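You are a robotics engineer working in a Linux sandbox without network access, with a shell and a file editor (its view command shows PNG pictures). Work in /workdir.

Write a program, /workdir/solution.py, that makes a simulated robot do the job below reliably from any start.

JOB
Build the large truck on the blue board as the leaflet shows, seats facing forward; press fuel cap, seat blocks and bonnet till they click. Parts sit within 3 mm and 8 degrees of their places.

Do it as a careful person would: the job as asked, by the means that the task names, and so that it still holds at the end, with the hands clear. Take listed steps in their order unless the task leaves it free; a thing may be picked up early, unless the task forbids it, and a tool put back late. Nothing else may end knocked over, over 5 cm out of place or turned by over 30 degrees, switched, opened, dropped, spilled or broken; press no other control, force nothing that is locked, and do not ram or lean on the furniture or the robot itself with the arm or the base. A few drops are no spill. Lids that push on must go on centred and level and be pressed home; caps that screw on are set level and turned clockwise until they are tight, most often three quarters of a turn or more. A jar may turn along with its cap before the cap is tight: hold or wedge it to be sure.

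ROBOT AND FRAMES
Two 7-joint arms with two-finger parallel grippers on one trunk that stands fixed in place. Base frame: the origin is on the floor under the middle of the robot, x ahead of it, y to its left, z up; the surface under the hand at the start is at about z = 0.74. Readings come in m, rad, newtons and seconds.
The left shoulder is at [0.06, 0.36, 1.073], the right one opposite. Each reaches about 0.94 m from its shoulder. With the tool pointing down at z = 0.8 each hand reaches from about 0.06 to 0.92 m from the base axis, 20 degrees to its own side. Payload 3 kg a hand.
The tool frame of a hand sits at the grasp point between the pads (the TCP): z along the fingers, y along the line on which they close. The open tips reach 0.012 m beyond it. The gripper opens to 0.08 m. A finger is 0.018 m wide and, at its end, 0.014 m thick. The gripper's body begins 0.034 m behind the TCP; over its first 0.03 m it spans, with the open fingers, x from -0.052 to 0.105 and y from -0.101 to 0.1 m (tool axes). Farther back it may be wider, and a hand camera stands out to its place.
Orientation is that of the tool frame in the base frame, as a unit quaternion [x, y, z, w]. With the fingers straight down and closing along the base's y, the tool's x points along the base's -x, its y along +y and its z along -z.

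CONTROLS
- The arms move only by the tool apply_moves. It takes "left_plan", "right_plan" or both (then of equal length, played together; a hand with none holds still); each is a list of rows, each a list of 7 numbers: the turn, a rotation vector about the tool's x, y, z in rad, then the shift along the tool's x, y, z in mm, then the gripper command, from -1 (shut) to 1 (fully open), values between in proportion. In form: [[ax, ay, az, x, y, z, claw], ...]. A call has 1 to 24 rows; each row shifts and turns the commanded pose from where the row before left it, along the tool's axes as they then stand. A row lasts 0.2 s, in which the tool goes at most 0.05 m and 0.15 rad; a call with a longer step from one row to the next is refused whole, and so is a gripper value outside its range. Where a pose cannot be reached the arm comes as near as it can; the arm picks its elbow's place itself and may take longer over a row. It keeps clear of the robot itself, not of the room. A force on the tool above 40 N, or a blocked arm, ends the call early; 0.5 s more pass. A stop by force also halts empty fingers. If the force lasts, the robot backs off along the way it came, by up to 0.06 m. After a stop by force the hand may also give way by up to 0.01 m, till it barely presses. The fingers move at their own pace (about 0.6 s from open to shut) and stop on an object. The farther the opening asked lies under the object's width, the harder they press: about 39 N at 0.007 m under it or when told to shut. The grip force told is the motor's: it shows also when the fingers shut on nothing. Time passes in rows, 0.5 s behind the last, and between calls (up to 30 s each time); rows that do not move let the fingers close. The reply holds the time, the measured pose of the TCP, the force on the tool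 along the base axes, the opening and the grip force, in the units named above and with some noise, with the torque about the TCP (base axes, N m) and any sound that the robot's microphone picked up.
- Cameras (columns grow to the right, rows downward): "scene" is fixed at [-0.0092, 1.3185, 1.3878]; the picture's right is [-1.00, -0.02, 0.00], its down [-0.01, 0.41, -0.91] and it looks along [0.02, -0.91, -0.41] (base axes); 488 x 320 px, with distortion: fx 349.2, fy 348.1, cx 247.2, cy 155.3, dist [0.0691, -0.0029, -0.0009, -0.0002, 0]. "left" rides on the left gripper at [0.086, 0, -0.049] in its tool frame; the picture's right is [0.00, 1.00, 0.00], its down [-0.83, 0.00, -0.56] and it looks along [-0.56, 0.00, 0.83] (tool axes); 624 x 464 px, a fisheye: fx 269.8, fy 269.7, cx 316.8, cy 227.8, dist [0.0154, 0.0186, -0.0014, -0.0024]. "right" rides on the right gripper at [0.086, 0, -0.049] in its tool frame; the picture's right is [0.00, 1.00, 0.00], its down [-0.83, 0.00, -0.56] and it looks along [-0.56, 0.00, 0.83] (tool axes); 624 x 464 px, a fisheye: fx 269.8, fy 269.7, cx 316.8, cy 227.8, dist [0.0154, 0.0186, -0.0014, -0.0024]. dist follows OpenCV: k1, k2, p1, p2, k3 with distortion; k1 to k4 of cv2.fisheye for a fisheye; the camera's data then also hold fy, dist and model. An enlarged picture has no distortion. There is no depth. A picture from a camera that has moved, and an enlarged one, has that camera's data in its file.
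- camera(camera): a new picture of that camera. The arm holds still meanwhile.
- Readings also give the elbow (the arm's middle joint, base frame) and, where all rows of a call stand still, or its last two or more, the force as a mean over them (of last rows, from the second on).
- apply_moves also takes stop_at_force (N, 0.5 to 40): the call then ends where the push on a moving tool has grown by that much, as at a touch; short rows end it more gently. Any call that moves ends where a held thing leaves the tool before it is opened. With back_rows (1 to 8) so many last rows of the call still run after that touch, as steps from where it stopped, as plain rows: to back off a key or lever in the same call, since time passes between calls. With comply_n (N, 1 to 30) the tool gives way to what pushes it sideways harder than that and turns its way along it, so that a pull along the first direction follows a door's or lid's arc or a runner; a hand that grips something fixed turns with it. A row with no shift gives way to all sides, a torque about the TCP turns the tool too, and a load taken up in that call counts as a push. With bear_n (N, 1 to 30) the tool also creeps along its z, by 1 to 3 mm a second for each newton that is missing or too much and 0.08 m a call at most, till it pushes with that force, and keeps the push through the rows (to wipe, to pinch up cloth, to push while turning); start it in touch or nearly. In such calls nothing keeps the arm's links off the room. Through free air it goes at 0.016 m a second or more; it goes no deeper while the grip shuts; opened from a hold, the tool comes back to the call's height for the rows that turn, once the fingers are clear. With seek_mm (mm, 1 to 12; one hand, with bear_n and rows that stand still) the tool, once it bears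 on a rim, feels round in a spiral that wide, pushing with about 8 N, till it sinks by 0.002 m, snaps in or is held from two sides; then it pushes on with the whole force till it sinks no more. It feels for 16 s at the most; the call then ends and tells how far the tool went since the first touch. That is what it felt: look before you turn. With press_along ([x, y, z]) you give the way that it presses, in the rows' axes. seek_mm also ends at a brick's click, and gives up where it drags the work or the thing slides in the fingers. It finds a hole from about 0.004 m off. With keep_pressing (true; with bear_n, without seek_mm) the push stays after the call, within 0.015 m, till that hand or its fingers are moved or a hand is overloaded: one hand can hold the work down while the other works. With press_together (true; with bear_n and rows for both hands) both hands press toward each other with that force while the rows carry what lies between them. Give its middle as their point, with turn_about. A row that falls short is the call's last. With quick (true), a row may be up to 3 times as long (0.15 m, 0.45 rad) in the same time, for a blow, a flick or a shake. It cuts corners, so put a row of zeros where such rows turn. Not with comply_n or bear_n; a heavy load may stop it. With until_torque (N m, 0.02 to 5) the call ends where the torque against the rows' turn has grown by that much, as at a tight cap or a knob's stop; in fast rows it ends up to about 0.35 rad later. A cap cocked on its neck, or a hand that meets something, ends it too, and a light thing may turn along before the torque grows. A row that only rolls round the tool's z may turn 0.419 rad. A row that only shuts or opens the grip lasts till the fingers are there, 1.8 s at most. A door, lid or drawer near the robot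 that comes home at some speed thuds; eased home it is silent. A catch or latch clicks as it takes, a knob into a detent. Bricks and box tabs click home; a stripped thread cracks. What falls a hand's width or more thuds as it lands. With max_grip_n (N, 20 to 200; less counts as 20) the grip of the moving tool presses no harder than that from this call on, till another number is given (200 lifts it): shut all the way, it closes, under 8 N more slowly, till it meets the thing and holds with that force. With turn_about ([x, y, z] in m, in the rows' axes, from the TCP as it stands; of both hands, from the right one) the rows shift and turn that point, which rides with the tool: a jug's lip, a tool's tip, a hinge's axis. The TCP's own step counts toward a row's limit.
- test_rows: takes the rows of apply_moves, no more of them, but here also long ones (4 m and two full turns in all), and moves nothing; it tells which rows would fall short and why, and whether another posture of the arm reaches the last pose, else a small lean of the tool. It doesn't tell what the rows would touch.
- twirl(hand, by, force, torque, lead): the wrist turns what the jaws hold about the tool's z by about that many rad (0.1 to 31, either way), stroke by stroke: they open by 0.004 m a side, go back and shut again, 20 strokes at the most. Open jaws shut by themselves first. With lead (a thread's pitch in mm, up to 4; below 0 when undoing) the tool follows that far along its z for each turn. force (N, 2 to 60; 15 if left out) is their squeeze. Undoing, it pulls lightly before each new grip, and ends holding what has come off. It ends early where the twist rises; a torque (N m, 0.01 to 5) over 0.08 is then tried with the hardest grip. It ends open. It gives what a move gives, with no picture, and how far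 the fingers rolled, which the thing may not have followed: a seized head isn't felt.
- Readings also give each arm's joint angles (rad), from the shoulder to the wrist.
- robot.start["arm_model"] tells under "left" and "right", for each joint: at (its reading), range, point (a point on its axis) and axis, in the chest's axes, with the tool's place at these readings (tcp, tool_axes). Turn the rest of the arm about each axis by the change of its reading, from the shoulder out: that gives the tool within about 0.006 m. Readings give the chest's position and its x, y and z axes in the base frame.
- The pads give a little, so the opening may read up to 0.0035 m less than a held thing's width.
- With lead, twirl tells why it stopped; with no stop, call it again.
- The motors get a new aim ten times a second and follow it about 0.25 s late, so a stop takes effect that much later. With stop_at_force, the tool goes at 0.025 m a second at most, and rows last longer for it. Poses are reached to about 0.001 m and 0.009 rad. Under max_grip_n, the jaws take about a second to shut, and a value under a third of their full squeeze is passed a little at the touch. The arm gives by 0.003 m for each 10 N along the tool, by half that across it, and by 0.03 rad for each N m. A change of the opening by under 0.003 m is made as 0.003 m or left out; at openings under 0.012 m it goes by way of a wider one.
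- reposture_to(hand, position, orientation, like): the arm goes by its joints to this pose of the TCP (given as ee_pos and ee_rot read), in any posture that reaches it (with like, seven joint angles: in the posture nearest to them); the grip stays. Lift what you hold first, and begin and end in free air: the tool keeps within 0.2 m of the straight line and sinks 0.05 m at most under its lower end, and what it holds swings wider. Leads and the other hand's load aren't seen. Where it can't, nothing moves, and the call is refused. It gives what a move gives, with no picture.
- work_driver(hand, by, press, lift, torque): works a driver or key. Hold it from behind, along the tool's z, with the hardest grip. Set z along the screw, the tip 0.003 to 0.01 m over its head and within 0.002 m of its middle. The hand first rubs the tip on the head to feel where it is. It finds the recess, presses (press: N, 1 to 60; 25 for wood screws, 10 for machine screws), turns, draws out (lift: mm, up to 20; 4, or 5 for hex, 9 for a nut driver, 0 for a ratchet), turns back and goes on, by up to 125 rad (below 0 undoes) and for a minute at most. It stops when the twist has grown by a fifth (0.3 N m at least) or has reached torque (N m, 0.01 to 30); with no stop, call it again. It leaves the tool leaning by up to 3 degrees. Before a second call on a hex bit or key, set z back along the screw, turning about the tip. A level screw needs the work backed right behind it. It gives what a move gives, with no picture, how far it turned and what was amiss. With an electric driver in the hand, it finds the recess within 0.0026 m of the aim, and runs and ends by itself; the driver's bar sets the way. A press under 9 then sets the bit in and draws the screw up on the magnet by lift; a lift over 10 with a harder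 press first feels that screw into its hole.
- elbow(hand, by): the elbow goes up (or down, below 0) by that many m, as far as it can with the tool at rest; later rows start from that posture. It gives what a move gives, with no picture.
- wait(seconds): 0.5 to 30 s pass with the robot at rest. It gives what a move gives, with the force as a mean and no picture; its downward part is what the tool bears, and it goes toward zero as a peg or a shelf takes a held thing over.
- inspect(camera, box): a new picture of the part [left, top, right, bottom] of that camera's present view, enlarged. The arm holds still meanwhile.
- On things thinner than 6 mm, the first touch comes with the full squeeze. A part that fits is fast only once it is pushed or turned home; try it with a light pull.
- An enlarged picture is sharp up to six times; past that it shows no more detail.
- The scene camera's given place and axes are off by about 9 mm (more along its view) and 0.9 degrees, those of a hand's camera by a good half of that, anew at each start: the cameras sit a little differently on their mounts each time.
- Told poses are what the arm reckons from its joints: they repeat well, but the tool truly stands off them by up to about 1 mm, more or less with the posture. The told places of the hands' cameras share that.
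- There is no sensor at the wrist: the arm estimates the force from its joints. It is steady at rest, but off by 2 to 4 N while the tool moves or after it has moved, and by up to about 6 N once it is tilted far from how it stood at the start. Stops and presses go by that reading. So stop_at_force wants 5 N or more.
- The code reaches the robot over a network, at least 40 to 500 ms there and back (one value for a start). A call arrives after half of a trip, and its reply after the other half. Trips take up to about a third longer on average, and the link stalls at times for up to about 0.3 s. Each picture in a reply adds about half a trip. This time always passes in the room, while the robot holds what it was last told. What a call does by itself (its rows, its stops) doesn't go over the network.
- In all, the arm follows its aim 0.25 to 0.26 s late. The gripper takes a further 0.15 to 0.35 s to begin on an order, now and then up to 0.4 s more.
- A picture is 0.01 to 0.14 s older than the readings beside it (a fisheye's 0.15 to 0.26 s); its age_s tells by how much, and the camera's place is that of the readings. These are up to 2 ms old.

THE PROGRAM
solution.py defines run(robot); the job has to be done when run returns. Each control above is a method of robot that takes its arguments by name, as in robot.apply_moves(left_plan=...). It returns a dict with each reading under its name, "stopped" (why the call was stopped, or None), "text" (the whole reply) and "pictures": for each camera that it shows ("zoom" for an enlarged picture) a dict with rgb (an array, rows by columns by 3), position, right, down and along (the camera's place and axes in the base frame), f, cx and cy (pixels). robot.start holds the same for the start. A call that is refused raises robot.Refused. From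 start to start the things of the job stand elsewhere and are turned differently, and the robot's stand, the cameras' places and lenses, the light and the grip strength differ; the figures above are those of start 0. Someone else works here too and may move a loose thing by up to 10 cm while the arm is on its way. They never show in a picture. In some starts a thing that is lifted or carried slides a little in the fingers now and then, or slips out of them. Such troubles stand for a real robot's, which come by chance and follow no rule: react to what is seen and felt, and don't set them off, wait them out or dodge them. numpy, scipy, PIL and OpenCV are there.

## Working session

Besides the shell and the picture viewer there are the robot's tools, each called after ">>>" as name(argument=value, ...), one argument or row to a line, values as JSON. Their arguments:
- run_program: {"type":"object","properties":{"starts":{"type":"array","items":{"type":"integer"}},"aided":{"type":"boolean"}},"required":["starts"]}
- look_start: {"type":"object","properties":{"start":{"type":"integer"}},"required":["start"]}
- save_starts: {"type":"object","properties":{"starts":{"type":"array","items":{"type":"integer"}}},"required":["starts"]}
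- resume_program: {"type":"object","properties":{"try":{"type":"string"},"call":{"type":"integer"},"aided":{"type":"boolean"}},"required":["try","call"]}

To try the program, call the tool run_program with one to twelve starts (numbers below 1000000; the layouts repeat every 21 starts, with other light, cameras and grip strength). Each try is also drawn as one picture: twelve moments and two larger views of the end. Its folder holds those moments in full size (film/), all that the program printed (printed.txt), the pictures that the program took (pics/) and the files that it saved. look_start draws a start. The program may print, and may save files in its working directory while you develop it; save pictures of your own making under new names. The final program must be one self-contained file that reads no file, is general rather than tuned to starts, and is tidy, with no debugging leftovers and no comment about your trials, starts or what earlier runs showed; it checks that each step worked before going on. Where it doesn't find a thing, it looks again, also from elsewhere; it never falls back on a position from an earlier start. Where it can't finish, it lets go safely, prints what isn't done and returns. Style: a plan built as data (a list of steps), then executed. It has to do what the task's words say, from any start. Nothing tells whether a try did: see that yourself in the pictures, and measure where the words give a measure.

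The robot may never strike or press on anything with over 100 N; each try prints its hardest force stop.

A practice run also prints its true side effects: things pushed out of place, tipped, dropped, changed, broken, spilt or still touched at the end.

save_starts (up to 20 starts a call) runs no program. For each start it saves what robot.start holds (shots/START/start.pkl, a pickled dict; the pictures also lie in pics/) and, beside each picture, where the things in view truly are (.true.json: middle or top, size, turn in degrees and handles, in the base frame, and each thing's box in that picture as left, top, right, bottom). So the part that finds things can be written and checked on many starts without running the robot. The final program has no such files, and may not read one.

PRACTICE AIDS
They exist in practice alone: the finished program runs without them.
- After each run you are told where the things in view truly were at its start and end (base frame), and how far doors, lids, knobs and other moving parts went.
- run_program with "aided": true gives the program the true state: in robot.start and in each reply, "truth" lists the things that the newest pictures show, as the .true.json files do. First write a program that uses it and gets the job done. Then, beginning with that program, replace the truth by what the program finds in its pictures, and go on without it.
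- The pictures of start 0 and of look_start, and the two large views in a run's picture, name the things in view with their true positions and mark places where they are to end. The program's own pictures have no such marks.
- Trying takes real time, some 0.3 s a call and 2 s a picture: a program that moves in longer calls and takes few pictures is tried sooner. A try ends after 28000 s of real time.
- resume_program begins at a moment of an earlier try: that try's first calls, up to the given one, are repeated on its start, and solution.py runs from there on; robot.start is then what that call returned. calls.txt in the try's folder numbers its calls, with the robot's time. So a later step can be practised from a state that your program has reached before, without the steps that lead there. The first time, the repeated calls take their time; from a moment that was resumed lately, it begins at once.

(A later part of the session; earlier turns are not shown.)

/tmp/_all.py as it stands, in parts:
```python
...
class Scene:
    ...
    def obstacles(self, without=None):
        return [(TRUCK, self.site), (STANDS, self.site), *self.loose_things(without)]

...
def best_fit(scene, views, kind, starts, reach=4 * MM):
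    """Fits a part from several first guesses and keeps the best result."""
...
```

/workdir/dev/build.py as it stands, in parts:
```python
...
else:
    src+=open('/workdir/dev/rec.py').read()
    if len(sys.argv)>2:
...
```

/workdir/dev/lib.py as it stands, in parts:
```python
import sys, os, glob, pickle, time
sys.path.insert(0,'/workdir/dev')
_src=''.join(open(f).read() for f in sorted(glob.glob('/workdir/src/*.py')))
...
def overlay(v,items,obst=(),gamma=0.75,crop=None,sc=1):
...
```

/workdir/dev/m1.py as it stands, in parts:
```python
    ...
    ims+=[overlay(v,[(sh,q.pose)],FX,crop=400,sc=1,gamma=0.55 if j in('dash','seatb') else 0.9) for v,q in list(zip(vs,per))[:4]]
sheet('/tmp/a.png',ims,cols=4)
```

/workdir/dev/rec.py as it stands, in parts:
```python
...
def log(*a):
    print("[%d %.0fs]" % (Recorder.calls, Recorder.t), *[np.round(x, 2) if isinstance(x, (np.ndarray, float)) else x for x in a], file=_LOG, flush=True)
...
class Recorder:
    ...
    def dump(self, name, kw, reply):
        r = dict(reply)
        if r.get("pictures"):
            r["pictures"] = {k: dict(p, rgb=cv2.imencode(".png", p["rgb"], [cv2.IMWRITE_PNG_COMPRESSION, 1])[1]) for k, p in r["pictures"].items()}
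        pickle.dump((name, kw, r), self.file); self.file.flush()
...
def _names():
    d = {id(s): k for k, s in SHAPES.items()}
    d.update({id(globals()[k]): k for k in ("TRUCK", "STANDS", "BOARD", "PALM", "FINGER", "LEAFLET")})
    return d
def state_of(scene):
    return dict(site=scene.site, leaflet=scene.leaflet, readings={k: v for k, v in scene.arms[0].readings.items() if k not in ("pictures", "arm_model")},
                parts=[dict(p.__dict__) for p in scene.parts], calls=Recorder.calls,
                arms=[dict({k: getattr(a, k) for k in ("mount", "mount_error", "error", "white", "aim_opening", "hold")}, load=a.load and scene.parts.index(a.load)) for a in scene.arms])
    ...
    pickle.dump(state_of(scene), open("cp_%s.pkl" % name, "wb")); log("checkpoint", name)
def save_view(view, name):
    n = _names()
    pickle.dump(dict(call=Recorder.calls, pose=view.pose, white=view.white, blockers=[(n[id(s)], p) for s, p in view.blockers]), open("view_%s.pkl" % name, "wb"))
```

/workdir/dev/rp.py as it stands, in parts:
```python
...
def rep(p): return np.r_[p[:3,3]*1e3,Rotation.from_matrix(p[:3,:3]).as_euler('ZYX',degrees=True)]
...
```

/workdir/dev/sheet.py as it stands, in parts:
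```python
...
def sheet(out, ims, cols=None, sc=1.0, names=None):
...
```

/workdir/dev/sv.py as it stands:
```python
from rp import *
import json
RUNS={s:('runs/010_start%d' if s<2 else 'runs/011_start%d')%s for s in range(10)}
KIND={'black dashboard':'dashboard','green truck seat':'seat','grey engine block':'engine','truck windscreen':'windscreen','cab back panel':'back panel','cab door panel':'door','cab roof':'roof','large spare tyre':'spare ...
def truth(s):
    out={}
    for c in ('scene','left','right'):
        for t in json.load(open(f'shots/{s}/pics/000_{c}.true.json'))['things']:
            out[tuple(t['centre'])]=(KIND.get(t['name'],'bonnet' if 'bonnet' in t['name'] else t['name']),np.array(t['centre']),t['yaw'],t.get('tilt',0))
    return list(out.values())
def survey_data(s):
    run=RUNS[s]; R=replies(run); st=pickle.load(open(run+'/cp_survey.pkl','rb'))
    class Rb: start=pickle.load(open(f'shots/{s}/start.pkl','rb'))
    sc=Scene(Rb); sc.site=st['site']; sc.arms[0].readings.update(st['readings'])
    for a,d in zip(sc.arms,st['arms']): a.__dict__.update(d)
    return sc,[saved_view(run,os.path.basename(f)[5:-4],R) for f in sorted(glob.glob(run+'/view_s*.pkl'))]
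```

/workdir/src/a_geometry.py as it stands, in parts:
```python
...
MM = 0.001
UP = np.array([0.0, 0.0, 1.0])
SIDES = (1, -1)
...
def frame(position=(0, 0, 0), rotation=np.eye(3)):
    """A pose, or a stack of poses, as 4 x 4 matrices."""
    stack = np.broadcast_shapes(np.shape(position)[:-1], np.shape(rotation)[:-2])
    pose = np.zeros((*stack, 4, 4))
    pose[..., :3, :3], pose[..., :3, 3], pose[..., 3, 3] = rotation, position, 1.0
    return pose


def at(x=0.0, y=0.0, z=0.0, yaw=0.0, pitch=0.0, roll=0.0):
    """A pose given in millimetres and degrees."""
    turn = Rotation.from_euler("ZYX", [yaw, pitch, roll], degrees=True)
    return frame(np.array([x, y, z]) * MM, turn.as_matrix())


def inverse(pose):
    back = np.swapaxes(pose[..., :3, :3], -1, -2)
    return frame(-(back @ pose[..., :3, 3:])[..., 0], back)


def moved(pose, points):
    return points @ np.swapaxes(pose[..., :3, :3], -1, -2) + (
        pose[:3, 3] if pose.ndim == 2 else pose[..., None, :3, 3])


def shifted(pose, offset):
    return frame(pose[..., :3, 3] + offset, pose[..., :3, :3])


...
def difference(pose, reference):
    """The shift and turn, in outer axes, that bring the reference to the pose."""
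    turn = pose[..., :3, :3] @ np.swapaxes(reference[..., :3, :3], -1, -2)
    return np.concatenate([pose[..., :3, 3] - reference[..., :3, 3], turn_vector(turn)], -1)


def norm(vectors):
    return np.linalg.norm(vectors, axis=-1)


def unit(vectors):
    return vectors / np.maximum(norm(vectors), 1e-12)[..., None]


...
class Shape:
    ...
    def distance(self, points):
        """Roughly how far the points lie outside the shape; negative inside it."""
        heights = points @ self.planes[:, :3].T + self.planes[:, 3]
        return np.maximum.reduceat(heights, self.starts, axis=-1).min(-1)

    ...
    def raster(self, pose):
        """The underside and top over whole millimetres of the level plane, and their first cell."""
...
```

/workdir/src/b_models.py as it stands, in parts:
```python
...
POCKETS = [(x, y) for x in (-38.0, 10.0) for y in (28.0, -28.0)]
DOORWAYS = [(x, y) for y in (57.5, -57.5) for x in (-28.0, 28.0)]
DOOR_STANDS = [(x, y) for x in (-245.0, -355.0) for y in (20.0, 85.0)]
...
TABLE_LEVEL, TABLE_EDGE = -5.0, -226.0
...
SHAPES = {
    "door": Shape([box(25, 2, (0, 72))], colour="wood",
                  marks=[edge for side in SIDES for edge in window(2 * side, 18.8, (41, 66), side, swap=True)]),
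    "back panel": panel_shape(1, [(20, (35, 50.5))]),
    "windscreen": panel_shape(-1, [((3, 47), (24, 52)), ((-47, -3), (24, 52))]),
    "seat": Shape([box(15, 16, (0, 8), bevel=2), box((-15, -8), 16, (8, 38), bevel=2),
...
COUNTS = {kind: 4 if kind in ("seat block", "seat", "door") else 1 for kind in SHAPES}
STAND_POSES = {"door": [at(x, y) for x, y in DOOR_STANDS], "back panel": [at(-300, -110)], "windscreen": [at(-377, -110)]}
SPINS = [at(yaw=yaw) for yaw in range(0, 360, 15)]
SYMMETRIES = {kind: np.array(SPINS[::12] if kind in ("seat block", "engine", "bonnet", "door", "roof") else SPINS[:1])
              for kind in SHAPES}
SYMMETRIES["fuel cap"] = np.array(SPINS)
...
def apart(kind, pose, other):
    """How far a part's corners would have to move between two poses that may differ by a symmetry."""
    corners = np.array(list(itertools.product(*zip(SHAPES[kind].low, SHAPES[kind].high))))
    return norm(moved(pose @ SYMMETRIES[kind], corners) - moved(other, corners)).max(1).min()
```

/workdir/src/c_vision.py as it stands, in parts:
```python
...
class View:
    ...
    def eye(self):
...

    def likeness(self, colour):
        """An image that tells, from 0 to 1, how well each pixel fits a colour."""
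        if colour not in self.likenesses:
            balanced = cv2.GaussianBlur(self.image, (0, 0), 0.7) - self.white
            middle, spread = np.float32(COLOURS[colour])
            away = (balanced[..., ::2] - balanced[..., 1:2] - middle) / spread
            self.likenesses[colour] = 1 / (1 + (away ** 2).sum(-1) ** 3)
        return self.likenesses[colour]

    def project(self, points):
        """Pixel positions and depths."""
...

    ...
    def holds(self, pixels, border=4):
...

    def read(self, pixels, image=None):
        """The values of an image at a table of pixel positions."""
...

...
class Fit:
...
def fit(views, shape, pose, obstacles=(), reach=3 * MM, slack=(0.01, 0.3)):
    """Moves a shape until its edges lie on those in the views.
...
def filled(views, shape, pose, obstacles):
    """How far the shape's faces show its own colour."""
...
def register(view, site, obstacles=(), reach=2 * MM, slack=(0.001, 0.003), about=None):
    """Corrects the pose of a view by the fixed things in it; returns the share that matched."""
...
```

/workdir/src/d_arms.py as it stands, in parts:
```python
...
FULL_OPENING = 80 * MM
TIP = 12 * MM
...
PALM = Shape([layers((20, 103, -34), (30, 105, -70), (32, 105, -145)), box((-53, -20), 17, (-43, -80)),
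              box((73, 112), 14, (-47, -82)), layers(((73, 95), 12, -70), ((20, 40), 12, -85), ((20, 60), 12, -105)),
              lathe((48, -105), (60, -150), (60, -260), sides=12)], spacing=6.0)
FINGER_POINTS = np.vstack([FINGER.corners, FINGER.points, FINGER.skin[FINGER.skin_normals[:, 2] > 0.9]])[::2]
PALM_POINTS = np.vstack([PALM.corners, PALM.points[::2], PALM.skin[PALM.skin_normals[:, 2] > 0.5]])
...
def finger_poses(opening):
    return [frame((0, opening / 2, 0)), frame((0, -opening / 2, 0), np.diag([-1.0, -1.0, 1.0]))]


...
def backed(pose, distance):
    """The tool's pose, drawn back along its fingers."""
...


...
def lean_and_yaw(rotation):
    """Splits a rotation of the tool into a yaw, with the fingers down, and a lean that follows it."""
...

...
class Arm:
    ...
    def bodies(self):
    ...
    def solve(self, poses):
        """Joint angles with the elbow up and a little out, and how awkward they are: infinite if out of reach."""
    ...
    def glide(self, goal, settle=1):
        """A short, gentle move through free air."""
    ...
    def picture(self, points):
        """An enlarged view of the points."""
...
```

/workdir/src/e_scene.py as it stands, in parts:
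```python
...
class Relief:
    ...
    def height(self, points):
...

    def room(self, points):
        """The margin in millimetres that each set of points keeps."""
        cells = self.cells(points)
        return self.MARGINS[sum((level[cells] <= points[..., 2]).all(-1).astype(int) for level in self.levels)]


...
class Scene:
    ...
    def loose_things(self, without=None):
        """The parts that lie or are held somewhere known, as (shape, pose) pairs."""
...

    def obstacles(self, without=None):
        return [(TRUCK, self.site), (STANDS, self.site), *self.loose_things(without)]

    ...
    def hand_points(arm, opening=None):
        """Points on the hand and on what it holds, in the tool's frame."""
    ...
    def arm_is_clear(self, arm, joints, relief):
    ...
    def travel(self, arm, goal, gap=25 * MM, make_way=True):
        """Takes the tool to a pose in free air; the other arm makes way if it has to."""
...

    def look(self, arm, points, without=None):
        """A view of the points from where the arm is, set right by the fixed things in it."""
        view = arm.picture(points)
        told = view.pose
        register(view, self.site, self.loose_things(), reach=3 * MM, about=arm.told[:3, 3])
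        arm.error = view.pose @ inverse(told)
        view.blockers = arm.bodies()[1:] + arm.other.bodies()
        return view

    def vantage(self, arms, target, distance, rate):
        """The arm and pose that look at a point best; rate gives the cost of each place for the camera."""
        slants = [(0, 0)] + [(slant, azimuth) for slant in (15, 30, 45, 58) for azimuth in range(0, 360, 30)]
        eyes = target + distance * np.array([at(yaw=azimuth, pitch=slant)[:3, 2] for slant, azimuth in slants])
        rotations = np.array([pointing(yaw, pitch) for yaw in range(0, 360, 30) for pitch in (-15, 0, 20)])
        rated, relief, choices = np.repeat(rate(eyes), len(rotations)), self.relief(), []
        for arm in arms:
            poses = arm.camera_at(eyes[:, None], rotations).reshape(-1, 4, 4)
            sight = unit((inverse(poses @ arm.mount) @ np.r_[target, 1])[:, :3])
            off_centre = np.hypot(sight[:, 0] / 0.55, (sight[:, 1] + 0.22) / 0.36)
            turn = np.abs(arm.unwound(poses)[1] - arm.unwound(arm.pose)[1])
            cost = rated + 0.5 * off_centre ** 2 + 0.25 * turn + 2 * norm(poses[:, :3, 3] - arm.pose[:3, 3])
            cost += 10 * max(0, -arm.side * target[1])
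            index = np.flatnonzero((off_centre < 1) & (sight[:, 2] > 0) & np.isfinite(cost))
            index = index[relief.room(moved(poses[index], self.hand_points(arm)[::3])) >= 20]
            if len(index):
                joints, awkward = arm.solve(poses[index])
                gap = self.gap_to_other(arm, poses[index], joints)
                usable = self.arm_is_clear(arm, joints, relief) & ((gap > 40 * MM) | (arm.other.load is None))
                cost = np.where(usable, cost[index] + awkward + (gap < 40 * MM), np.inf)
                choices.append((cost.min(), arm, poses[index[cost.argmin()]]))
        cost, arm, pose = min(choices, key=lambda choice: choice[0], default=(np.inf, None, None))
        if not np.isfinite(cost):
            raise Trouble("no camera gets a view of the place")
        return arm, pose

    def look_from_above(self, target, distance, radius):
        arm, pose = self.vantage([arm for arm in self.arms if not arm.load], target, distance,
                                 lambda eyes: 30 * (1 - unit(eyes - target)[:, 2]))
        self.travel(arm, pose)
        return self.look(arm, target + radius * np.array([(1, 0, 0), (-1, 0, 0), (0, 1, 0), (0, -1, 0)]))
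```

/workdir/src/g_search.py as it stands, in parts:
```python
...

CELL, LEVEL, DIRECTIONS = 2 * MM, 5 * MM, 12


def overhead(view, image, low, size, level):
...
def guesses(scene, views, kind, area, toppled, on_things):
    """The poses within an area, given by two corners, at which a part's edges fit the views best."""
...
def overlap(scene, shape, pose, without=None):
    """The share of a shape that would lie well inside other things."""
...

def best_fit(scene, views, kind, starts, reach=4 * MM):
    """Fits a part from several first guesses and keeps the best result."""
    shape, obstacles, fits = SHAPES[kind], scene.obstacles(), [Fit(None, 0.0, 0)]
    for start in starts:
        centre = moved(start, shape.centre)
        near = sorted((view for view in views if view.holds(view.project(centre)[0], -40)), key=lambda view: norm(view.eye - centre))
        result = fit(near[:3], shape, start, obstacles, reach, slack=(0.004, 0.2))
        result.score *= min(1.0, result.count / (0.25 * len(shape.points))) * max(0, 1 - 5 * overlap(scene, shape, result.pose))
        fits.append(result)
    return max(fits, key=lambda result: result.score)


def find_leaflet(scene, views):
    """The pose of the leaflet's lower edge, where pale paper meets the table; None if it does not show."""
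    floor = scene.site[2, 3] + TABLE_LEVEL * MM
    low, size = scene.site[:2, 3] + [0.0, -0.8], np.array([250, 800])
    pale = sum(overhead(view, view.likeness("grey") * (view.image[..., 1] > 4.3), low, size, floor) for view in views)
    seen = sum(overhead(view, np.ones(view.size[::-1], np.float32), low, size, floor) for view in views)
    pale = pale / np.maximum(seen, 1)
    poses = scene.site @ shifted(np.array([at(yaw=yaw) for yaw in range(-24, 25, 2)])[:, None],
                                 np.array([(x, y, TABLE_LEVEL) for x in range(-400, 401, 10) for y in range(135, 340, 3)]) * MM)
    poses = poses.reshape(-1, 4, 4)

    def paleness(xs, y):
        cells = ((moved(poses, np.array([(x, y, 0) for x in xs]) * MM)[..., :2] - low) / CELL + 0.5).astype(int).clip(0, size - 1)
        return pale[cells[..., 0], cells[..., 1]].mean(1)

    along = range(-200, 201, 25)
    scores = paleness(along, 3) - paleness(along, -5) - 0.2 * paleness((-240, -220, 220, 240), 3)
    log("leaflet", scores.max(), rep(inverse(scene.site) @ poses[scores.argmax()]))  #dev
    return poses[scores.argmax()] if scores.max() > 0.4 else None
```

View /tmp/f0.png

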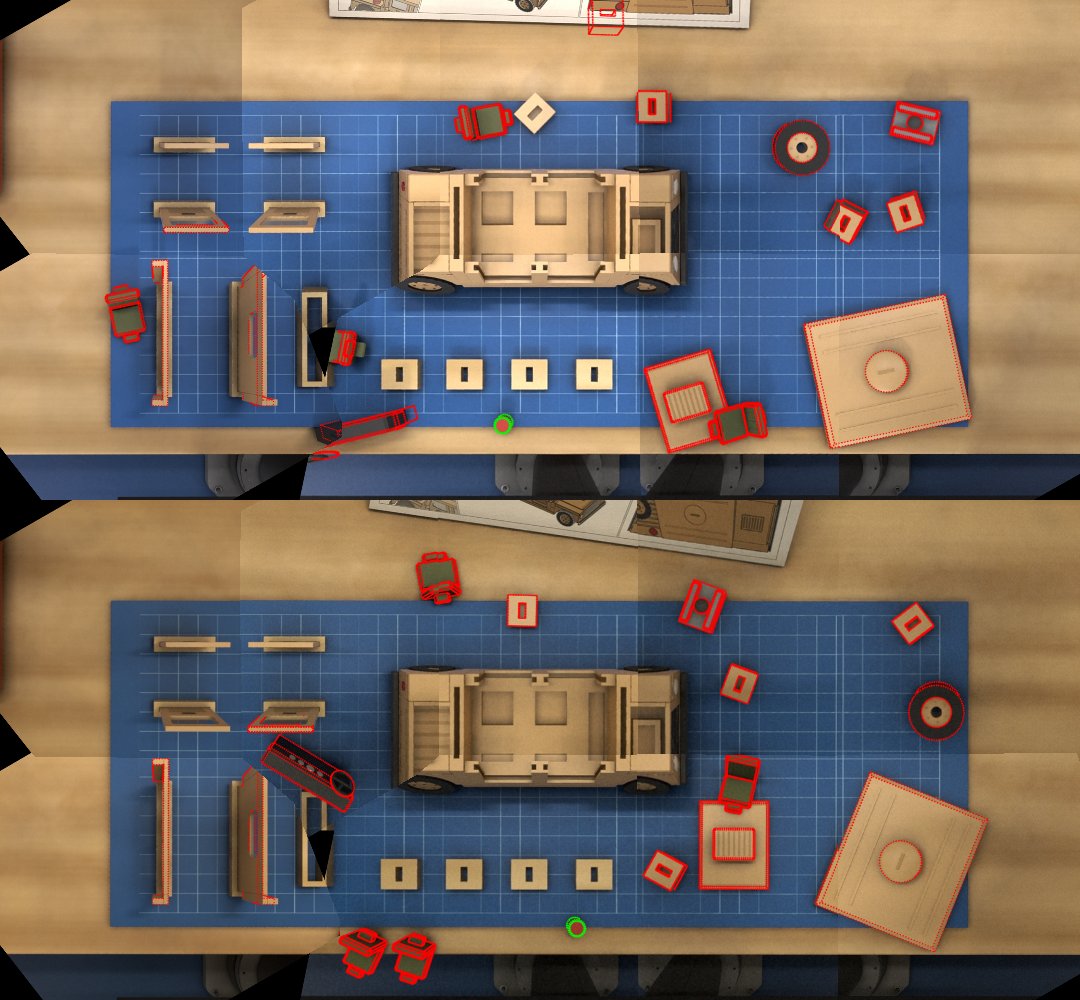

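View /workdir/start0/pics/000_scene.png

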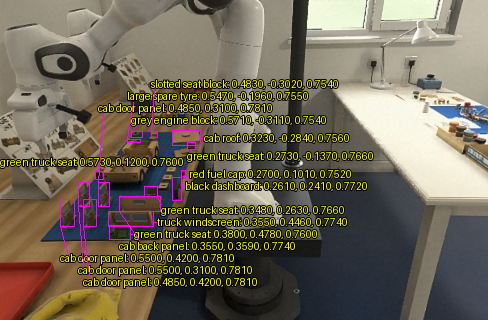

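```bash
cd /workdir && export OMP_NUM_THREADS=1 OPENBLAS_NUM_THREADS=1 && cat > /tmp/a.py <<'E'
import sys; sys.path.insert(0,'/workdir/dev')
from sv import *
sc,V=survey_data(0); T=truth(0)
F,sc.leaflet=pickle.load(open('dev/found0.pkl','rb'))
for p,(k,q) in zip(sc.parts,F): p.pose=q
sc.parts[-1].pose=None
tg=[sc.site@at(-5,118,0,yaw=45),[q for k,q in F if k=='dashboard'][0]]
ims=[]
for kind,q in zip(('seat block','dashboard'),tg):
    for p in sc.parts:
        if p.kind=='dashboard': p.pose=None
    c=moved(q,SHAPES[kind].centre)
    near=sorted((v for v in V if v.holds(v.project(c)[0],-40)),key=lambda v:norm(v.eye-c))[:3]
    f=best_fit(sc,V,kind,[q,q@at(yaw=180)]); print(kind,f.score,f.count,rep(inverse(sc.site)@f.pose),filled(near,SHAPES[kind],f.pose,sc.obstacles()))
    for v in near:
        ims.append(overlay(v,[(SHAPES[kind],f.pose)],sc.obstacles(),crop=300,sc=3)); print(v.name, v.read(v.project(c+[0.008,0,0.008])[0][None,None]), v.white)
    while len(ims)%3: ims.append(ims[-1]*0)
print([t for t in T if t[0]=='dashboard'])
sheet('/tmp/a.png',ims,cols=3)
E
python3 /tmp/a.py
```

```text
seat block 0.14111792208011362 195 [  -2.39  116.99    1.48 -133.21    5.59    4.82] 0.7808219695729082
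s3 [[[5.58 5.47 5.23]]] [ 0.23  0.03 -0.26]
s2 [[[5.44 5.26 4.97]]] [ 0.23  0.03 -0.26]
s6 [[[4.77 4.54 4.34]]] [ 0.23  0.03 -0.26]
dashboard 0.29713607252238206 306 [-173.01 -195.38    0.76  103.72   -0.19    4.27] 1.0
s4 [[[4.41 4.39 4.39]]] [ 0.23  0.03 -0.26]
[('dashboard', array([0.26, 0.24, 0.77]), 14.0, 0)]
```

View /tmp/a.png

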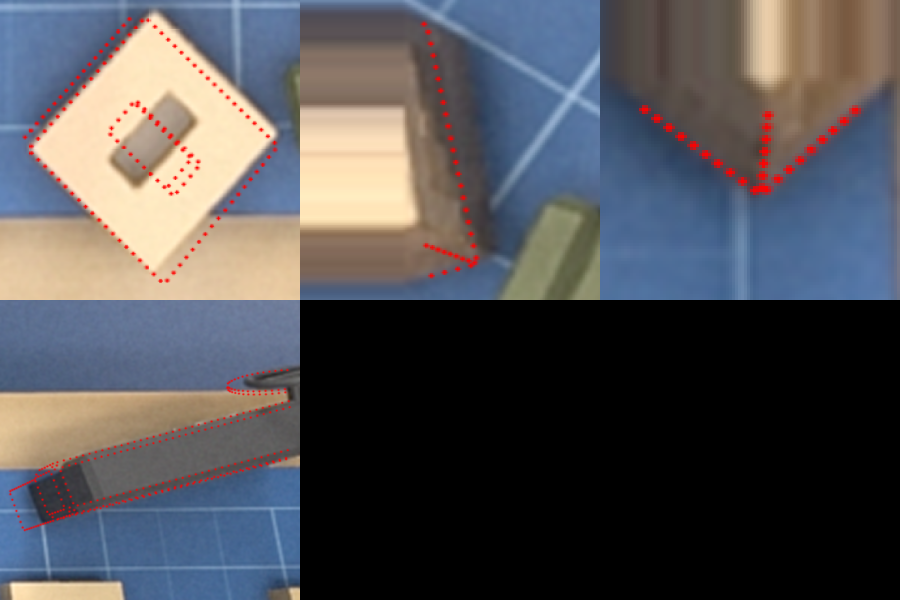

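```bash
cd /workdir && export OMP_NUM_THREADS=1 OPENBLAS_NUM_THREADS=1 && cat > /tmp/a.py <<'E'
import sys; sys.path.insert(0,'/workdir/dev')
from sv import *
sc,V=survey_data(0)
for v in V:
    q=inverse(sc.site)@v.pose; d=q[:3,2]; print(v.name,np.round(q[:3,3]*1e3),np.round((q[:3,3]-d*q[2,3]/d[2])[:2]*1e3),v.size,round(v.focal))
sheet('/tmp/a.png',[v.rgb for v in V[:6]],cols=3,sc=0.5)
E
python3 /tmp/a.py
```

```text
s0 [-396.   87.  284.] [-432.  150.] [624 624] 501
s1 [-398. -139.  287.] [-433.  -78.] [624 624] 506
s2 [-199.   89.  282.] [-165.   28.] [624 624] 489
s3 [ -1.  89. 281.] [-1. 18.] [624 624] 389
s4 [   0. -140.  283.] [  -2. -212.] [624 624] 392
s5 [ 199. -138.  281.] [ 128. -140.] [624 624] 392
s6 [200.  91. 282.] [127.  93.] [624 624] 392
s7 [400.  90. 281.] [327.  90.] [624 624] 389
s8 [ 400. -139.  281.] [364. -77.] [624 624] 489
```

View /tmp/a.png

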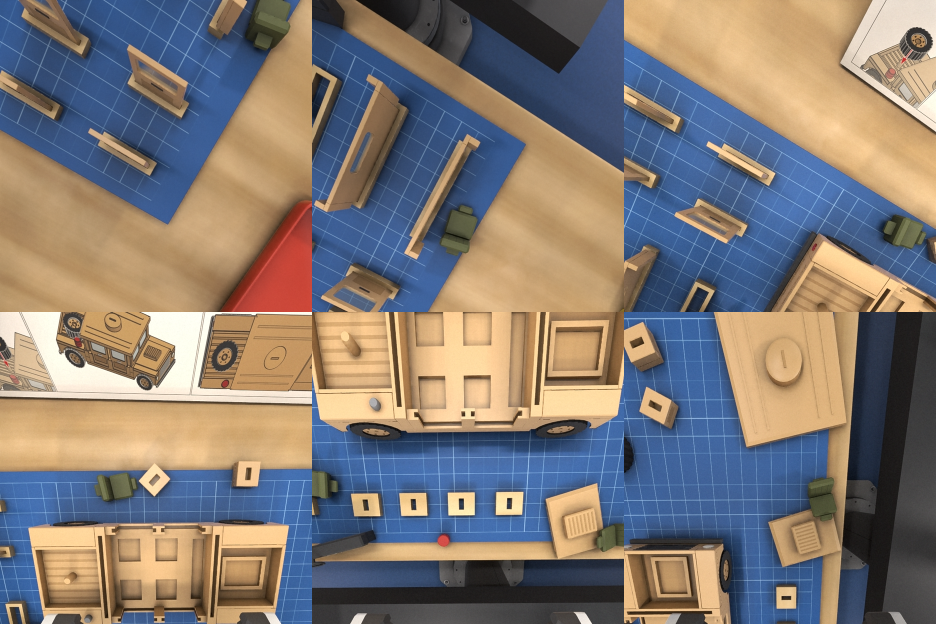

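```bash
cd /workdir && export OMP_NUM_THREADS=1 OPENBLAS_NUM_THREADS=1 && grep -h -v "^site" runs/010_start*/printed.txt runs/011_start*/printed.txt | cut -c1-150; python3 dev/rp.py runs/010_start0 28 42 -j | cut -c1-260
```

```text
-200 -140 the right arm fell short
103.6 109.7551863193512 24.375056398
-200 -140 the right arm fell short
108.3 115.01397490501404 25.021540721
86.9 102.60801529884338 20.196578947
86.8 106.60080790519714 20.022411777
105.7 109.3192846775055 21.690967318
108.1 115.2483766078949 22.537224648
93.6 104.31525444984436 21.231667235
100.5 111.0132098197937 19.750313349
97.8 109.53906154632568 20.346871796
103.8 119.38039684295654 21.596404082
28 apply_m r t67.0 n13 p[483.5  -1.1 973. ] lean15.1 yaw109.9 F[-0. -0. -0.] o79.9 q[-0.1   0.16  0.77  2.23  0.21  0.73 -1.42]  right joints allow a turn about the tool's z of:[3.491, -2.967]
29 inspect r
30 apply_m r t71.9 n13 p[444.1  67.2 985.1] lean10.2 yaw170.1 F[ 0.  0. -0.] o79.9 q[ 0.09  0.2   0.8   2.14 -0.42  0.82 -1.81]  right joints allow a turn about the tool's z of:[3.84, -2.094]
31 inspect r
32 apply_m l t76.1 n9 p[610.3 496.  948.7] lean19.8 yaw30.0 F[-3. -0. -3.] o79.9 q[-1.06  0.57  0.91  1.82 -0.34  1.31  0.51]  left joints allow a turn about the tool's z of:[4.538, -1.745]
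33 inspect l
34 apply_m l t78.9 n8 p[381.9 497.9 950.1] lean20.2 yaw29.8 F[-2.  1. -5.] o79.9 q[-1.38 -0.35  0.96  2.58  0.32  1.15 -0.17]  left joints allow a turn about the tool's z of:[3.665, -2.618]
35 inspect l
36 apply_m r t81.5 n9 p[277.1 247.8 953.3] lean19.0 yaw179.3 F[ 0. -0. -0.] o79.9 q[ 0.62  0.51  0.76  1.85 -0.83  0.99 -1.33]  right hand out of reach, approached as far as the arm can:row 7 (row 7: the arm would meet the other arm; short by 0.023 m and 0.017
37 apply_m r t84.0 n8 p[500.1 232.6 949.2] lean20.0 yaw-150.1 F[ 1. -1. -1.] o79.9 q[ 0.33  0.73  0.76  1.62 -0.91  0.79 -2.18]  right joints allow a turn about the tool's z of:[5.236, -1.571]
38 inspect r
39 apply_m r t86.8 n8 p[491.   65.  949.2] lean19.9 yaw-179.9 F[ 1. -0. -0.] o79.9 q[ 0.11  0.33  0.73  2.12 -0.79  0.67 -1.75]  right joints allow a turn about the tool's z of:[4.014, -2.094]
40 inspect r
41 apply_m r t89.7 n8 p[261.9  64.6 950.6] lean19.8 yaw179.9 F[ 0. -0.  1.] o79.9 q[ 0.26 -0.13  0.93  2.55 -0.4   0.57 -1.62]  right joints allow a turn about the tool's z of:[4.712, -2.094]
42 inspect r
```

```bash
cd /workdir && python3 - <<'E'
import re
def sub(f,a,b,n=1):
    s=open(f).read(); assert s.count(a)>=1,(f,a); open(f,'w').write(s.replace(a,b) if n==0 else s.replace(a,b,n))
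sub('src/d_arms.py','''    return [frame((0, opening / 2, 0)), frame((0, -opening / 2, 0), np.diag([-1.0, -1.0, 1.0]))]''',
'''    return [frame(np.multiply.outer(opening, (0, side / 2, 0)), np.diag([side, side, 1.0])) for side in SIDES]''')
sub('src/b_models.py','''STAND_POSES = {"door": [at(x, y) for x, y in DOOR_STANDS], "back panel": [at(-300, -110)], "windscreen": [at(-377, -110)]}
''','''STAND_POSES = {"door": [at(x, y) for x, y in DOOR_STANDS],
               "back panel": [at(-300, -110, pitch=tilt) for tilt in (-5, 0, 5)],
               "windscreen": [at(-377, -110, pitch=tilt) for tilt in (-5, 0, 5)]}
''')
sub('src/c_vision.py','''            away = (balanced[..., ::2] - balanced[..., 1:2] - middle) / spread
''','''            away = (balanced[..., ::2] - balanced[..., 1:2] - middle) / spread
            away[(self.image[..., ::2] > 5.55) & (away < 0)] = 0
''')
sub('src/e_scene.py','''    def room(self, points):''','''    def shows(self, points, eyes):
        """The share of the points that can be seen from each eye."""
        rays = points[:, None] + np.linspace(0.03, 0.6, 30)[:, None] * (eyes[:, None, None] - points[:, None])
        return (self.height(rays) < rays[..., 2]).all(-1).mean(-1)

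    def room(self, points):''')
sub('src/e_scene.py','''    def obstacles(self, without=None):''','''    def lost(self):
        return [part for part in self.parts if part.pose is None and all(part is not arm.load for arm in self.arms)]

    def free_arms(self):
        return [arm for arm in self.arms if not arm.load]

    def obstacles(self, without=None):''')
s=open('src/e_scene.py').read()
i=s.index('    def look(self, arm'); j=s.index('    def vantage(')
s=s[:i]+'''    def rise_clear(self, arm):
        """Takes the tool straight up until it is well clear of everything."""
        points = np.vstack([self.hand_points(arm), self.hand_points(arm, FULL_OPENING)])
        poses = shifted(arm.pose, np.arange(0, 0.2, 0.005)[:, None] * UP)
        goal = poses[np.argmax(self.relief().room(moved(poses, points)) >= 20)]
        if goal[2, 3] > arm.pose[2, 3] + MM:
            arm.glide(goal, settle=0)

    def look(self, arm, target, radius):
        """A view round a point from where the arm is, set right by the fixed things in it."""
        camera = arm.pose @ arm.mount
        across = unit(np.cross(target - camera[:3, 3], camera[:3, :2].T))
        view = arm.picture(target + radius * np.vstack([across, -across]))
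        told = view.pose
        share = register(view, self.site, self.loose_things(), reach=3 * MM, about=arm.told[:3, 3])
        arm.error = view.pose @ inverse(told)
        view.blockers = arm.bodies()[1:] + arm.other.bodies()
        log("look", arm.hand, share, difference(arm.pose, arm.told) * 1e3); save_view(view, scene=self)  #dev
        return view

'''+s[j:]
i=s.index('    def look_from_above')
s=s[:i]+'''    def view_of(self, target, distance, radius, rate=None):
        """Goes to a good place for a camera, by default straight overhead, and takes a view."""
        arm, pose = self.vantage(self.free_arms(), target, distance,
                                 rate or (lambda eyes: 30 * (1 - unit(eyes - target)[:, 2])))
        self.travel(arm, pose)
        return self.look(arm, target, radius)
'''
open('src/e_scene.py','w').write(s)

s=open('src/g_search.py').read()
i=s.index('def best_fit'); j=s.index('def find_leaflet')
s=s[:i]+'''def best_fit(scene, views, part, starts, reach=4 * MM):
    """Fits a part from several first guesses and keeps the best result that is possible."""
    shape, obstacles, fits = part.shape, scene.obstacles(part), [Fit(None, 0.0, 0)]
    twins = [other.pose for other in scene.parts if other.kind == part.kind and other is not part and other.pose is not None]
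    for start in starts:
        centre = moved(start, shape.centre)
        near = sorted((view for view in views if view.holds(view.project(centre)[0], -40)), key=lambda view: norm(view.eye - centre))
        result = fit(near[:3], shape, start, obstacles, reach, slack=(0.004, 0.2))
        result.score *= min(1.0, result.count / (0.25 * len(shape.points))) * max(0, 1 - 5 * overlap(scene, shape, result.pose, part))
        if all(apart(part.kind, result.pose, twin) > 8 * MM for twin in twins):
            fits.append(result)
    return max(fits, key=lambda result: result.score)


'''+s[j:]+'''

def identify(scene, views, area, thorough):
    """Looks in the views for every lost part; when thorough, also toppled and on top of other things."""
    for part in scene.lost():
        if part.kind in STAND_POSES and not thorough:
            starts = [scene.site @ pose for pose in STAND_POSES[part.kind]]
        else:
            starts = guesses(scene, views, part.kind, area, thorough or part.kind == "seat", thorough)
        result = best_fit(scene, views, part, starts)
        log("identify", part.kind, thorough, result.score, result.pose is not None and rep(inverse(scene.site) @ result.pose))  #dev
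        if result.score > FAIR_FIT:
            part.pose = result.pose


def views_from_above(scene, targets, distance):
    views = []
    for target in targets:
        try:
            views.append(scene.view_of(target, distance, 0.6 * distance))
        except Trouble as trouble:
            log("no view", trouble)  #dev
            continue
    return views


def survey(scene):
    """Searches the whole working area, and again from other places while a part is missing."""
    corners = moved(scene.site, np.array([(-540, TABLE_EDGE - 15, 0), (540, 260, 0)]) * MM)[:, :2]
    area, views = (corners.min(0), corners.max(0)), []
    for xs, ys in ((range(-420, 421, 168), (-150, 100)), (range(336, -337, -168), (-190, -25, 150))):
        spots = [(x, y, 0) for turn, x in enumerate(xs) for y in ys[::(-1) ** turn]]
        views += views_from_above(scene, moved(scene.site, np.array(spots) * MM), 0.28)
        if scene.leaflet is None:
            scene.leaflet = find_leaflet(scene, views)
        identify(scene, views, area, thorough=False)
        if not scene.lost():
            return
    identify(scene, views, area, thorough=True)


def search_near(scene, point):
    """Searches round the place where a part was last known, and then everywhere."""
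    point = np.r_[point[:2], scene.site[2, 3]]
    views = views_from_above(scene, point + np.array([(1, 1, 0), (1, -1, 0), (-1, -1, 0), (-1, 1, 0)]) * 0.055, 0.25)
    for thorough in (False, True):
        identify(scene, views, (point[:2] - 0.14, point[:2] + 0.14), thorough)
    if scene.lost():
        survey(scene)


def close_look(scene, part, unlike=UP):
    """A near view of a part, from a direction unlike a given one."""
    relief, points = scene.relief(part), moved(part.pose, part.shape.hull_points[::4]) + MM * UP

    def rate(eyes):
        sight = unit(eyes - part.centre)
        return 5 * (1 - relief.shows(points, eyes)) + 8 * np.maximum(0, sight @ unlike - 0.5) + 6 * (sight[:, 2] - 0.85) ** 2

    return scene.view_of(part.centre, 0.13 + part.shape.radius, 0.06 + 0.5 * part.shape.radius, rate)
'''
s=s.replace('CELL, LEVEL, DIRECTIONS = 2 * MM, 5 * MM, 12\n','CELL, LEVEL, DIRECTIONS = 2 * MM, 5 * MM, 12\nFAIR_FIT = 0.2\n')
open('src/g_search.py','w').write(s)

s=open('dev/rec.py').read()
i=s.index('def save_view')
s=s[:i]+'''def save_view(view, name=None, scene=None):
    n = _names()
    pickle.dump(dict(call=Recorder.calls, pose=view.pose, white=view.white, blockers=[(n[id(s)], p) for s, p in view.blockers], state=scene and state_of(scene)), open("view_%s.pkl" % (name or Recorder.calls), "wb"))
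'''
open('dev/rec.py','w').write(s)
E
cat > src/h_grasps.py <<'E'


# ---------------------------------------------------------------- choosing a grasp

ROUND_KINDS = ("fuel cap", "spare tyre", "roof")
APPROACH_GAP, RELEASE_GAP, NARROWEST = 7 * MM, 4 * MM, 14 * MM
STANDOFF, MOST_LEAN = 35 * MM, np.radians(70)
TOOL_AXES = [np.array([(-side, 0, 0), (0, 0, 1), (0, side, 0)]) for side in SIDES]


def pinches(shape, view):
    """Grasps that come in along the y of a frame and close along its z, as (point, width, cost)."""
    under, top, first = shape.raster(inverse(view))
    middle = round(moved(inverse(view), shape.centre)[0] / MM) - first[0]
    for x in range(middle % 4, len(top), 4):
        strip, pad = slice(max(0, x - 10), x + 11), slice(max(0, x - 8), x + 9)
        start = np.isfinite(top[strip]).any(0).argmax()
        for tip in start + np.array([6, 8, 10, 13, 16, 20, 25]):
            low, high = under[strip, :tip + 2].min(), top[strip, :tip + 2].max()
            touch = np.argwhere((under[pad, :tip] < low + 0.35 * MM) & (top[pad, :tip] > high - 0.35 * MM))
            touch = touch[touch[:, 1] > tip - 21] + [pad.start, 0]
            if len(touch) >= 12 and high - low < FULL_OPENING - APPROACH_GAP:
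                contact = moved(view, np.r_[(touch.mean(0) + first) * MM, (low + high) / 2])
                cost = (4 / norm(touch.std(0))) ** 2 + ((touch[:, 0].mean() - x) / 6) ** 2
                cost += (norm((contact - shape.centre)[:2]) / (16 * MM)) ** 2
                yield np.r_[(first + [x, tip]) * MM - [0, TIP], (low + high) / 2], high - low, cost


@functools.lru_cache(None)
def grasps(kind):
    """The tool's poses on a part that give a firm hold; for each the width held, a cost and the number of its rotation."""
    shape, found = SHAPES[kind], []
    axes = [at(yaw=yaw, roll=90) for yaw in range(0, 180, 15 if kind in ROUND_KINDS else 90)] + [at()]
    for number, view in enumerate(axis @ spin for axis in axes for spin in SPINS):
        for point, width, cost in pinches(shape, view):
            for flip, rotation in enumerate(TOOL_AXES):
                pose = view @ frame(point, rotation)
                if cost < 6 and PALM.distance(moved(inverse(pose), shape.hull_points)).min() > 5 * MM:
                    found.append((pose, width, cost, 2 * number + flip))
    return [np.array(column) for column in zip(*found)]


def stance_costs(relief, poses, openings):
    """How much the tool leans and how tight it is for the hand to come and go; infinite where it cannot."""
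    lean = np.arccos(np.clip(-poses[:, 2, 2], -1, 1))
    costs = np.where(lean < MOST_LEAN, (lean / 0.8) ** 2, np.inf)
    for chunk in np.array_split(np.flatnonzero(np.isfinite(costs)), 1 + len(poses) // 1000):
        fingers = np.hstack([moved(finger, FINGER_POINTS) for finger in finger_poses(np.maximum(openings[chunk], NARROWEST))])
        finger_room = np.min([relief.room(moved(backed(poses[chunk], way), fingers)) for way in (0, 0.012, 0.024)], 0)
        palm_room = np.min([relief.room(moved(backed(poses[chunk], way), PALM_POINTS)) for way in (0, STANDOFF)], 0)
        costs[chunk] += np.interp(finger_room, [1, 2, 4, 8], [2.0, 0.8, 0.2, 0], left=np.inf)
        costs[chunk] += np.interp(palm_room, [4, 8, 20], [2.5, 0.8, 0], left=np.inf)
    return costs


def reach_costs(scene, relief, arm, poses):
    """How awkward it is for an arm to work at poses and to draw back from them."""
    joints, awkward = arm.solve(np.vstack([poses, shifted(backed(poses, STANDOFF), 0.04 * UP)]))
    awkward[~scene.arm_is_clear(arm, joints, relief)] = np.inf
    return awkward.reshape(2, -1).max(0) + 4 * np.maximum(0, -arm.side * poses[:, 1, 3])


@dataclass
class Move:
    """A way to take a part to a target pose."""
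    part: Part
    arm: Arm
    grasp: np.ndarray
    width: float
    target: np.ndarray
    cost: float


def best_move(scene, part, targets):
    """The best way to take a part, with one grasp, to any of the target poses; None if there is none."""
    poses, widths, costs, rotations = grasps(part.kind)
    relief = scene.relief(part)
    costs = costs + stance_costs(relief, part.pose @ poses, widths + APPROACH_GAP)
    usable = np.flatnonzero(np.isfinite(costs))
    target, grasp = np.repeat(np.arange(len(targets)), len(usable)), np.tile(usable, len(targets))
    costs = costs[grasp] + stance_costs(relief, targets[target] @ poses[grasp], widths[grasp] + RELEASE_GAP)
    order = np.argsort(costs)[:np.isfinite(costs).sum()]
    order = order[np.sort(np.unique((target * 1000 + rotations[grasp])[order], return_index=True)[1])][:300]
    if not len(order):
        return None
    moves = []
    for arm in scene.free_arms():
        total = costs[order] + sum(reach_costs(scene, relief, arm, ends @ poses[grasp[order]])
                                   for ends in (part.pose, targets[target[order]]))
        best = order[total.argmin()]
        moves.append(Move(part, arm, poses[grasp[best]], widths[grasp[best]], targets[target[best]], total.min()))
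    return min((move for move in moves if np.isfinite(move.cost)), key=lambda move: move.cost, default=None)
E
cat > src/j_plan.py <<'E'


# ---------------------------------------------------------------- the plan

@dataclass(eq=False)
class Step:
    """One part to be fitted, with its place in the truck's frame."""
    kind: str
    place: np.ndarray
    clicks: bool = False


PLAN = [
    Step("fuel cap", at(-88, -51, 66), clicks=True),
    *(Step("seat block", at(x, y, 32), clicks=True) for x, y in POCKETS),
    Step("dashboard", at(51, 0, 32)),
    *(Step("seat", at(x, y, 49.7)) for x, y in POCKETS),
    Step("engine", at(106, 0, 44)),
    Step("bonnet", at(106.1, 0, 59.5), clicks=True),
    Step("back panel", at(-66.05, 0, 50)),
    Step("windscreen", at(66.05, 0, 50)),
    *(Step("door", at(x, y, 33)) for x, y in DOORWAYS),
    Step("roof", at(0, 0, 104)),
    Step("spare tyre", at(-107, 0, 54)),
]
E
cat > dev/t_find.py <<'E'
from sv import *
for s in map(int,sys.argv[1:]):
    sc,V=survey_data(s); T=truth(s); t0=time.time(); import lib; lib.log=lambda *a:None; sc.leaflet=find_leaflet(sc,V); line=''
    c=moved(sc.site,np.array([[-.54,-.24,0],[.54,.26,0]]))[:,:2]; area=(c.min(0),c.max(0)); S=[]
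    lib.log=lambda *a:S.append(a[3]); identify(sc,V,area,False)
    for p,f in zip(sc.parts,S):
        d=min([norm(q[1]-p.centre) for q in T if q[0]==p.kind]+[9]) if p.pose is not None else 9
        line+='%s%02d/%s '%(p.kind.split()[-1][:3],f*100,'%.0f'%(d*1e3) if d<.02 else '?')
    print(s,line,round(time.time()-t0))
    pickle.dump(([(p.kind,p.pose) for p in sc.parts],sc.leaflet),open('/workdir/dev/found%d.pkl'%s,'wb'))
E
cat > dev/t_plan.py <<'E'
from sv import *
def deg(T): l,y=lean_and_yaw(T[:3,:3]); return '%d/%d'%(np.degrees(norm(l)),np.degrees(y))
for s in map(int,sys.argv[1:]):
    sc,V=survey_data(s); F,sc.leaflet=pickle.load(open('dev/found%d.pkl'%s,'rb')); t0=time.time(); line=''
    for p,(k,q) in zip(sc.parts,F): p.pose=q
    for st in PLAN:
        t=time.time(); tg=sc.site@st.place@SYMMETRIES[st.kind]
        ps=[p for p in sc.parts if p.kind==st.kind and not p.built and p.pose is not None]
        ms=[m for m in (best_move(sc,p,tg) for p in ps) if m]
        if not ms:
            line+='%s NONE| '%st.kind
            if ps: ps[0].pose=tg[0]; ps[0].built=True
            continue
        m=min(ms,key=lambda m:m.cost); line+='%s %s %.1f w%d %s %s| '%(st.kind.split()[-1][:3],m.arm.hand[0],m.cost,m.width*1e3,deg(m.part.pose@m.grasp),deg(m.target@m.grasp))
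        m.part.pose=m.target; m.part.built=True
    print(s,line,round(time.time()-t0))
E
export OMP_NUM_THREADS=1 OPENBLAS_NUM_THREADS=1; (python3 dev/t_find.py 0 1 2 3 4 > /tmp/o1 2>&1 &  python3 dev/t_find.py 5 6 7 8 9 > /tmp/o2 2>&1; wait); cat /tmp/o1 /tmp/o2; python3 dev/t_plan.py 1 5
```

```text
0 doo63/1 doo59/1 doo58/0 doo56/1 pan59/1 win56/1 sea40/1 sea35/0 sea27/2 sea17/? cap35/1 tyr52/1 das24/9 eng39/1 roo49/1 bon38/? blo62/? blo62/1 blo55/? blo51/?  33
1 doo56/0 doo54/1 doo53/2 doo49/1 pan55/1 win46/1 sea31/0 sea30/3 sea30/2 sea28/2 cap43/1 tyr43/1 das30/1 eng33/1 roo42/1 bon32/? blo55/? blo53/0 blo47/? blo43/?  31
2 doo64/1 doo55/1 doo55/1 doo55/0 pan62/1 win53/0 sea44/1 sea36/2 sea30/1 sea21/? cap32/0 tyr48/1 das27/? eng41/1 roo51/1 bon42/? blo57/1 blo56/? blo53/? blo50/1  36
3 doo65/2 doo61/2 doo55/2 doo53/1 pan62/1 win54/1 sea40/1 sea41/2 sea37/2 sea35/2 cap54/1 tyr61/1 das55/2 eng38/1 roo55/1 bon39/? blo66/1 blo65/? blo59/? blo57/?  42
4 doo48/1 doo47/1 doo47/1 doo44/1 pan51/1 win37/1 sea35/1 sea30/1 sea25/1 sea23/1 cap41/1 tyr45/1 das44/1 eng38/0 roo49/1 bon34/? blo60/? blo60/? blo55/? blo54/1  37
5 doo58/2 doo56/1 doo55/1 doo55/1 pan60/2 win48/2 sea35/1 sea30/1 sea30/3 sea26/2 cap51/1 tyr47/1 das47/1 eng39/1 roo58/1 bon42/? blo60/? blo58/1 blo58/? blo56/?  34
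6 doo51/1 doo49/1 doo49/1 doo46/1 pan52/1 win47/2 sea33/1 sea32/2 sea29/0 sea28/3 cap46/0 tyr46/1 das22/? eng38/0 roo46/0 bon37/? blo54/? blo53/? blo50/0 blo48/?  32
7 doo60/1 doo59/1 doo59/1 doo54/1 pan60/1 win53/3 sea37/4 sea37/1 sea36/2 sea30/1 cap53/1 tyr44/1 das45/2 eng41/1 roo58/1 bon44/? blo67/? blo63/? blo63/1 blo57/?  37
8 doo49/1 doo45/1 doo24/1 doo24/1 pan49/2 win47/2 sea39/1 sea34/1 sea31/1 sea30/2 cap44/2 tyr53/1 das30/? eng49/1 roo61/1 bon47/? blo69/1 blo66/? blo63/? blo57/?  45
9 doo49/2 doo44/2 doo42/2 doo38/1 pan55/2 win49/2 sea34/1 sea32/2 sea31/2 sea27/2 cap40/2 tyr49/1 das42/2 eng37/1 roo56/1 bon37/? blo64/? blo61/1 blo59/? blo58/?  39
1 cap r 3.4 w16 0/-113 0/119| blo r 1.3 w30 0/37 0/89| blo l 2.3 w30 13/151 15/-90| blo l 2.6 w30 14/-110 15/-90| blo l 4.0 w28 11/-1 15/0| das r 3.7 w16 0/58 0/179| seat NONE| seat NONE| seat NONE| seat NONE| engine NONE| bon l 1.3 w40 0/179 0/179| pan l 1.7 w4 30/0 29/0| win l 1.5 w4 30/-1 29/0| doo l 0.3 w4 0/-90 0/-90| doo l 0.5 w4 0/-89 0/-90| doo l 0.7 w4 14/89 15/-90| doo l 0.6 w4 0/-90 0/-90| roo l 3.4 w40 0/-142 0/149| tyr r 6.3 w53 14/-47 15/89|  35
5 cap r 4.4 w16 14/-9 15/0| blo r 0.9 w30 12/25 0/89| blo r 1.0 w30 11/90 0/89| blo r 2.0 w28 15/-48 15/0| blo r 4.1 w30 13/1 15/-90| das r 2.2 w16 0/95 0/179| sea r 1.9 w7 18/-96 15/179| sea l 8.4 w32 30/-154 45/-90| seat NONE| seat NONE| engine NONE| bon l 2.7 w30 15/-155 15/-90| pan l 1.4 w4 15/0 15/0| win r 1.6 w4 3/179 0/179| doo l 0.6 w4 0/-89 0/-90| doo l 0.9 w4 0/-90 0/-90| doo l 0.5 w4 1/-89 0/-90| doo l 1.0 w4 0/-90 0/-90| roo r 2.9 w40 15/-19 15/-30| tyr r 6.5 w53 15/-61 15/74|  20
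```

```bash
cd /workdir && export OMP_NUM_THREADS=1 OPENBLAS_NUM_THREADS=1 && cat > /tmp/a.py <<'E'
import sys; sys.path.insert(0,'/workdir/dev')
from sv import *
s=int(sys.argv[1]); sc,V=survey_data(s); F,sc.leaflet=pickle.load(open('dev/found%d.pkl'%s,'rb'))
for p,(k,q) in zip(sc.parts,F): p.pose=q
for k in SHAPES: t=time.time(); g=grasps(k); print(k,len(g[0]),np.unique(np.round(g[1]*1e3)).astype(int)[:12],'%.1f %.1fs'%(g[2].min(),time.time()-t),end='; ')
print()
for st in PLAN[:11]:
    ps=[p for p in sc.parts if p.kind==st.kind and not p.built and p.pose is not None]; p=ps[0]
    if st.kind in('seat','engine'):
        poses,w,c,r=grasps(p.kind); rel=sc.relief(p)
        a=stance_costs(rel,p.pose@poses,w+APPROACH_GAP); b=stance_costs(rel,sc.site@st.place@poses,w+RELEASE_GAP)
        print(p.kind,p.pose[2,:3],np.isfinite(a).sum(),np.isfinite(b).sum(),np.isfinite(a+b).sum(), np.unique(np.round(w[np.isfinite(b)]*1e3),return_counts=True))
    p.pose=sc.site@st.place; p.built=True
E
python3 /tmp/a.py 1
```

```text
door 12208 [ 4 50 72] 0.3 1.2s; back panel 5359 [ 4 58] 0.4 1.1s; windscreen 5333 [ 4 58] 0.4 1.2s; seat 6120 [ 6  7  8 14 16 30 32 46] 0.3 1.1s; fuel cap 17616 [14 17] 0.6 1.8s; spare tyre 13680 [20 52 53] 0.5 2.0s; dashboard 4678 [14 16 28 42] 0.5 1.0s; engine 7144 [13 18 19 34 44] 0.4 1.0s; roof 1178 [40] 2.2 2.2s; bonnet 4126 [11 21 30 40 68 69] 0.4 0.9s; seat block 8144 [18 28 30] 0.2 0.8s; 
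seat [ 1.   -0.   -0.03] 107 762 0 (array([ 6.,  7., 16., 32.]), array([ 74, 490,   6, 192]))
seat [ 1.    0.01 -0.02] 426 778 0 (array([ 6.,  7., 16., 32.]), array([ 78, 486,   6, 208]))
seat [ 0.95 -0.    0.3 ] 183 768 0 (array([ 6.,  7., 16., 32.]), array([ 74, 531,   6, 157]))
seat [ 1.    0.01 -0.03] 603 806 0 (array([ 6.,  7., 16., 32.]), array([ 78, 572,   6, 150]))
engine [-0.01  0.01  1.  ] 48 0 0 (array([], dtype=float64), array([], dtype=int64))
```

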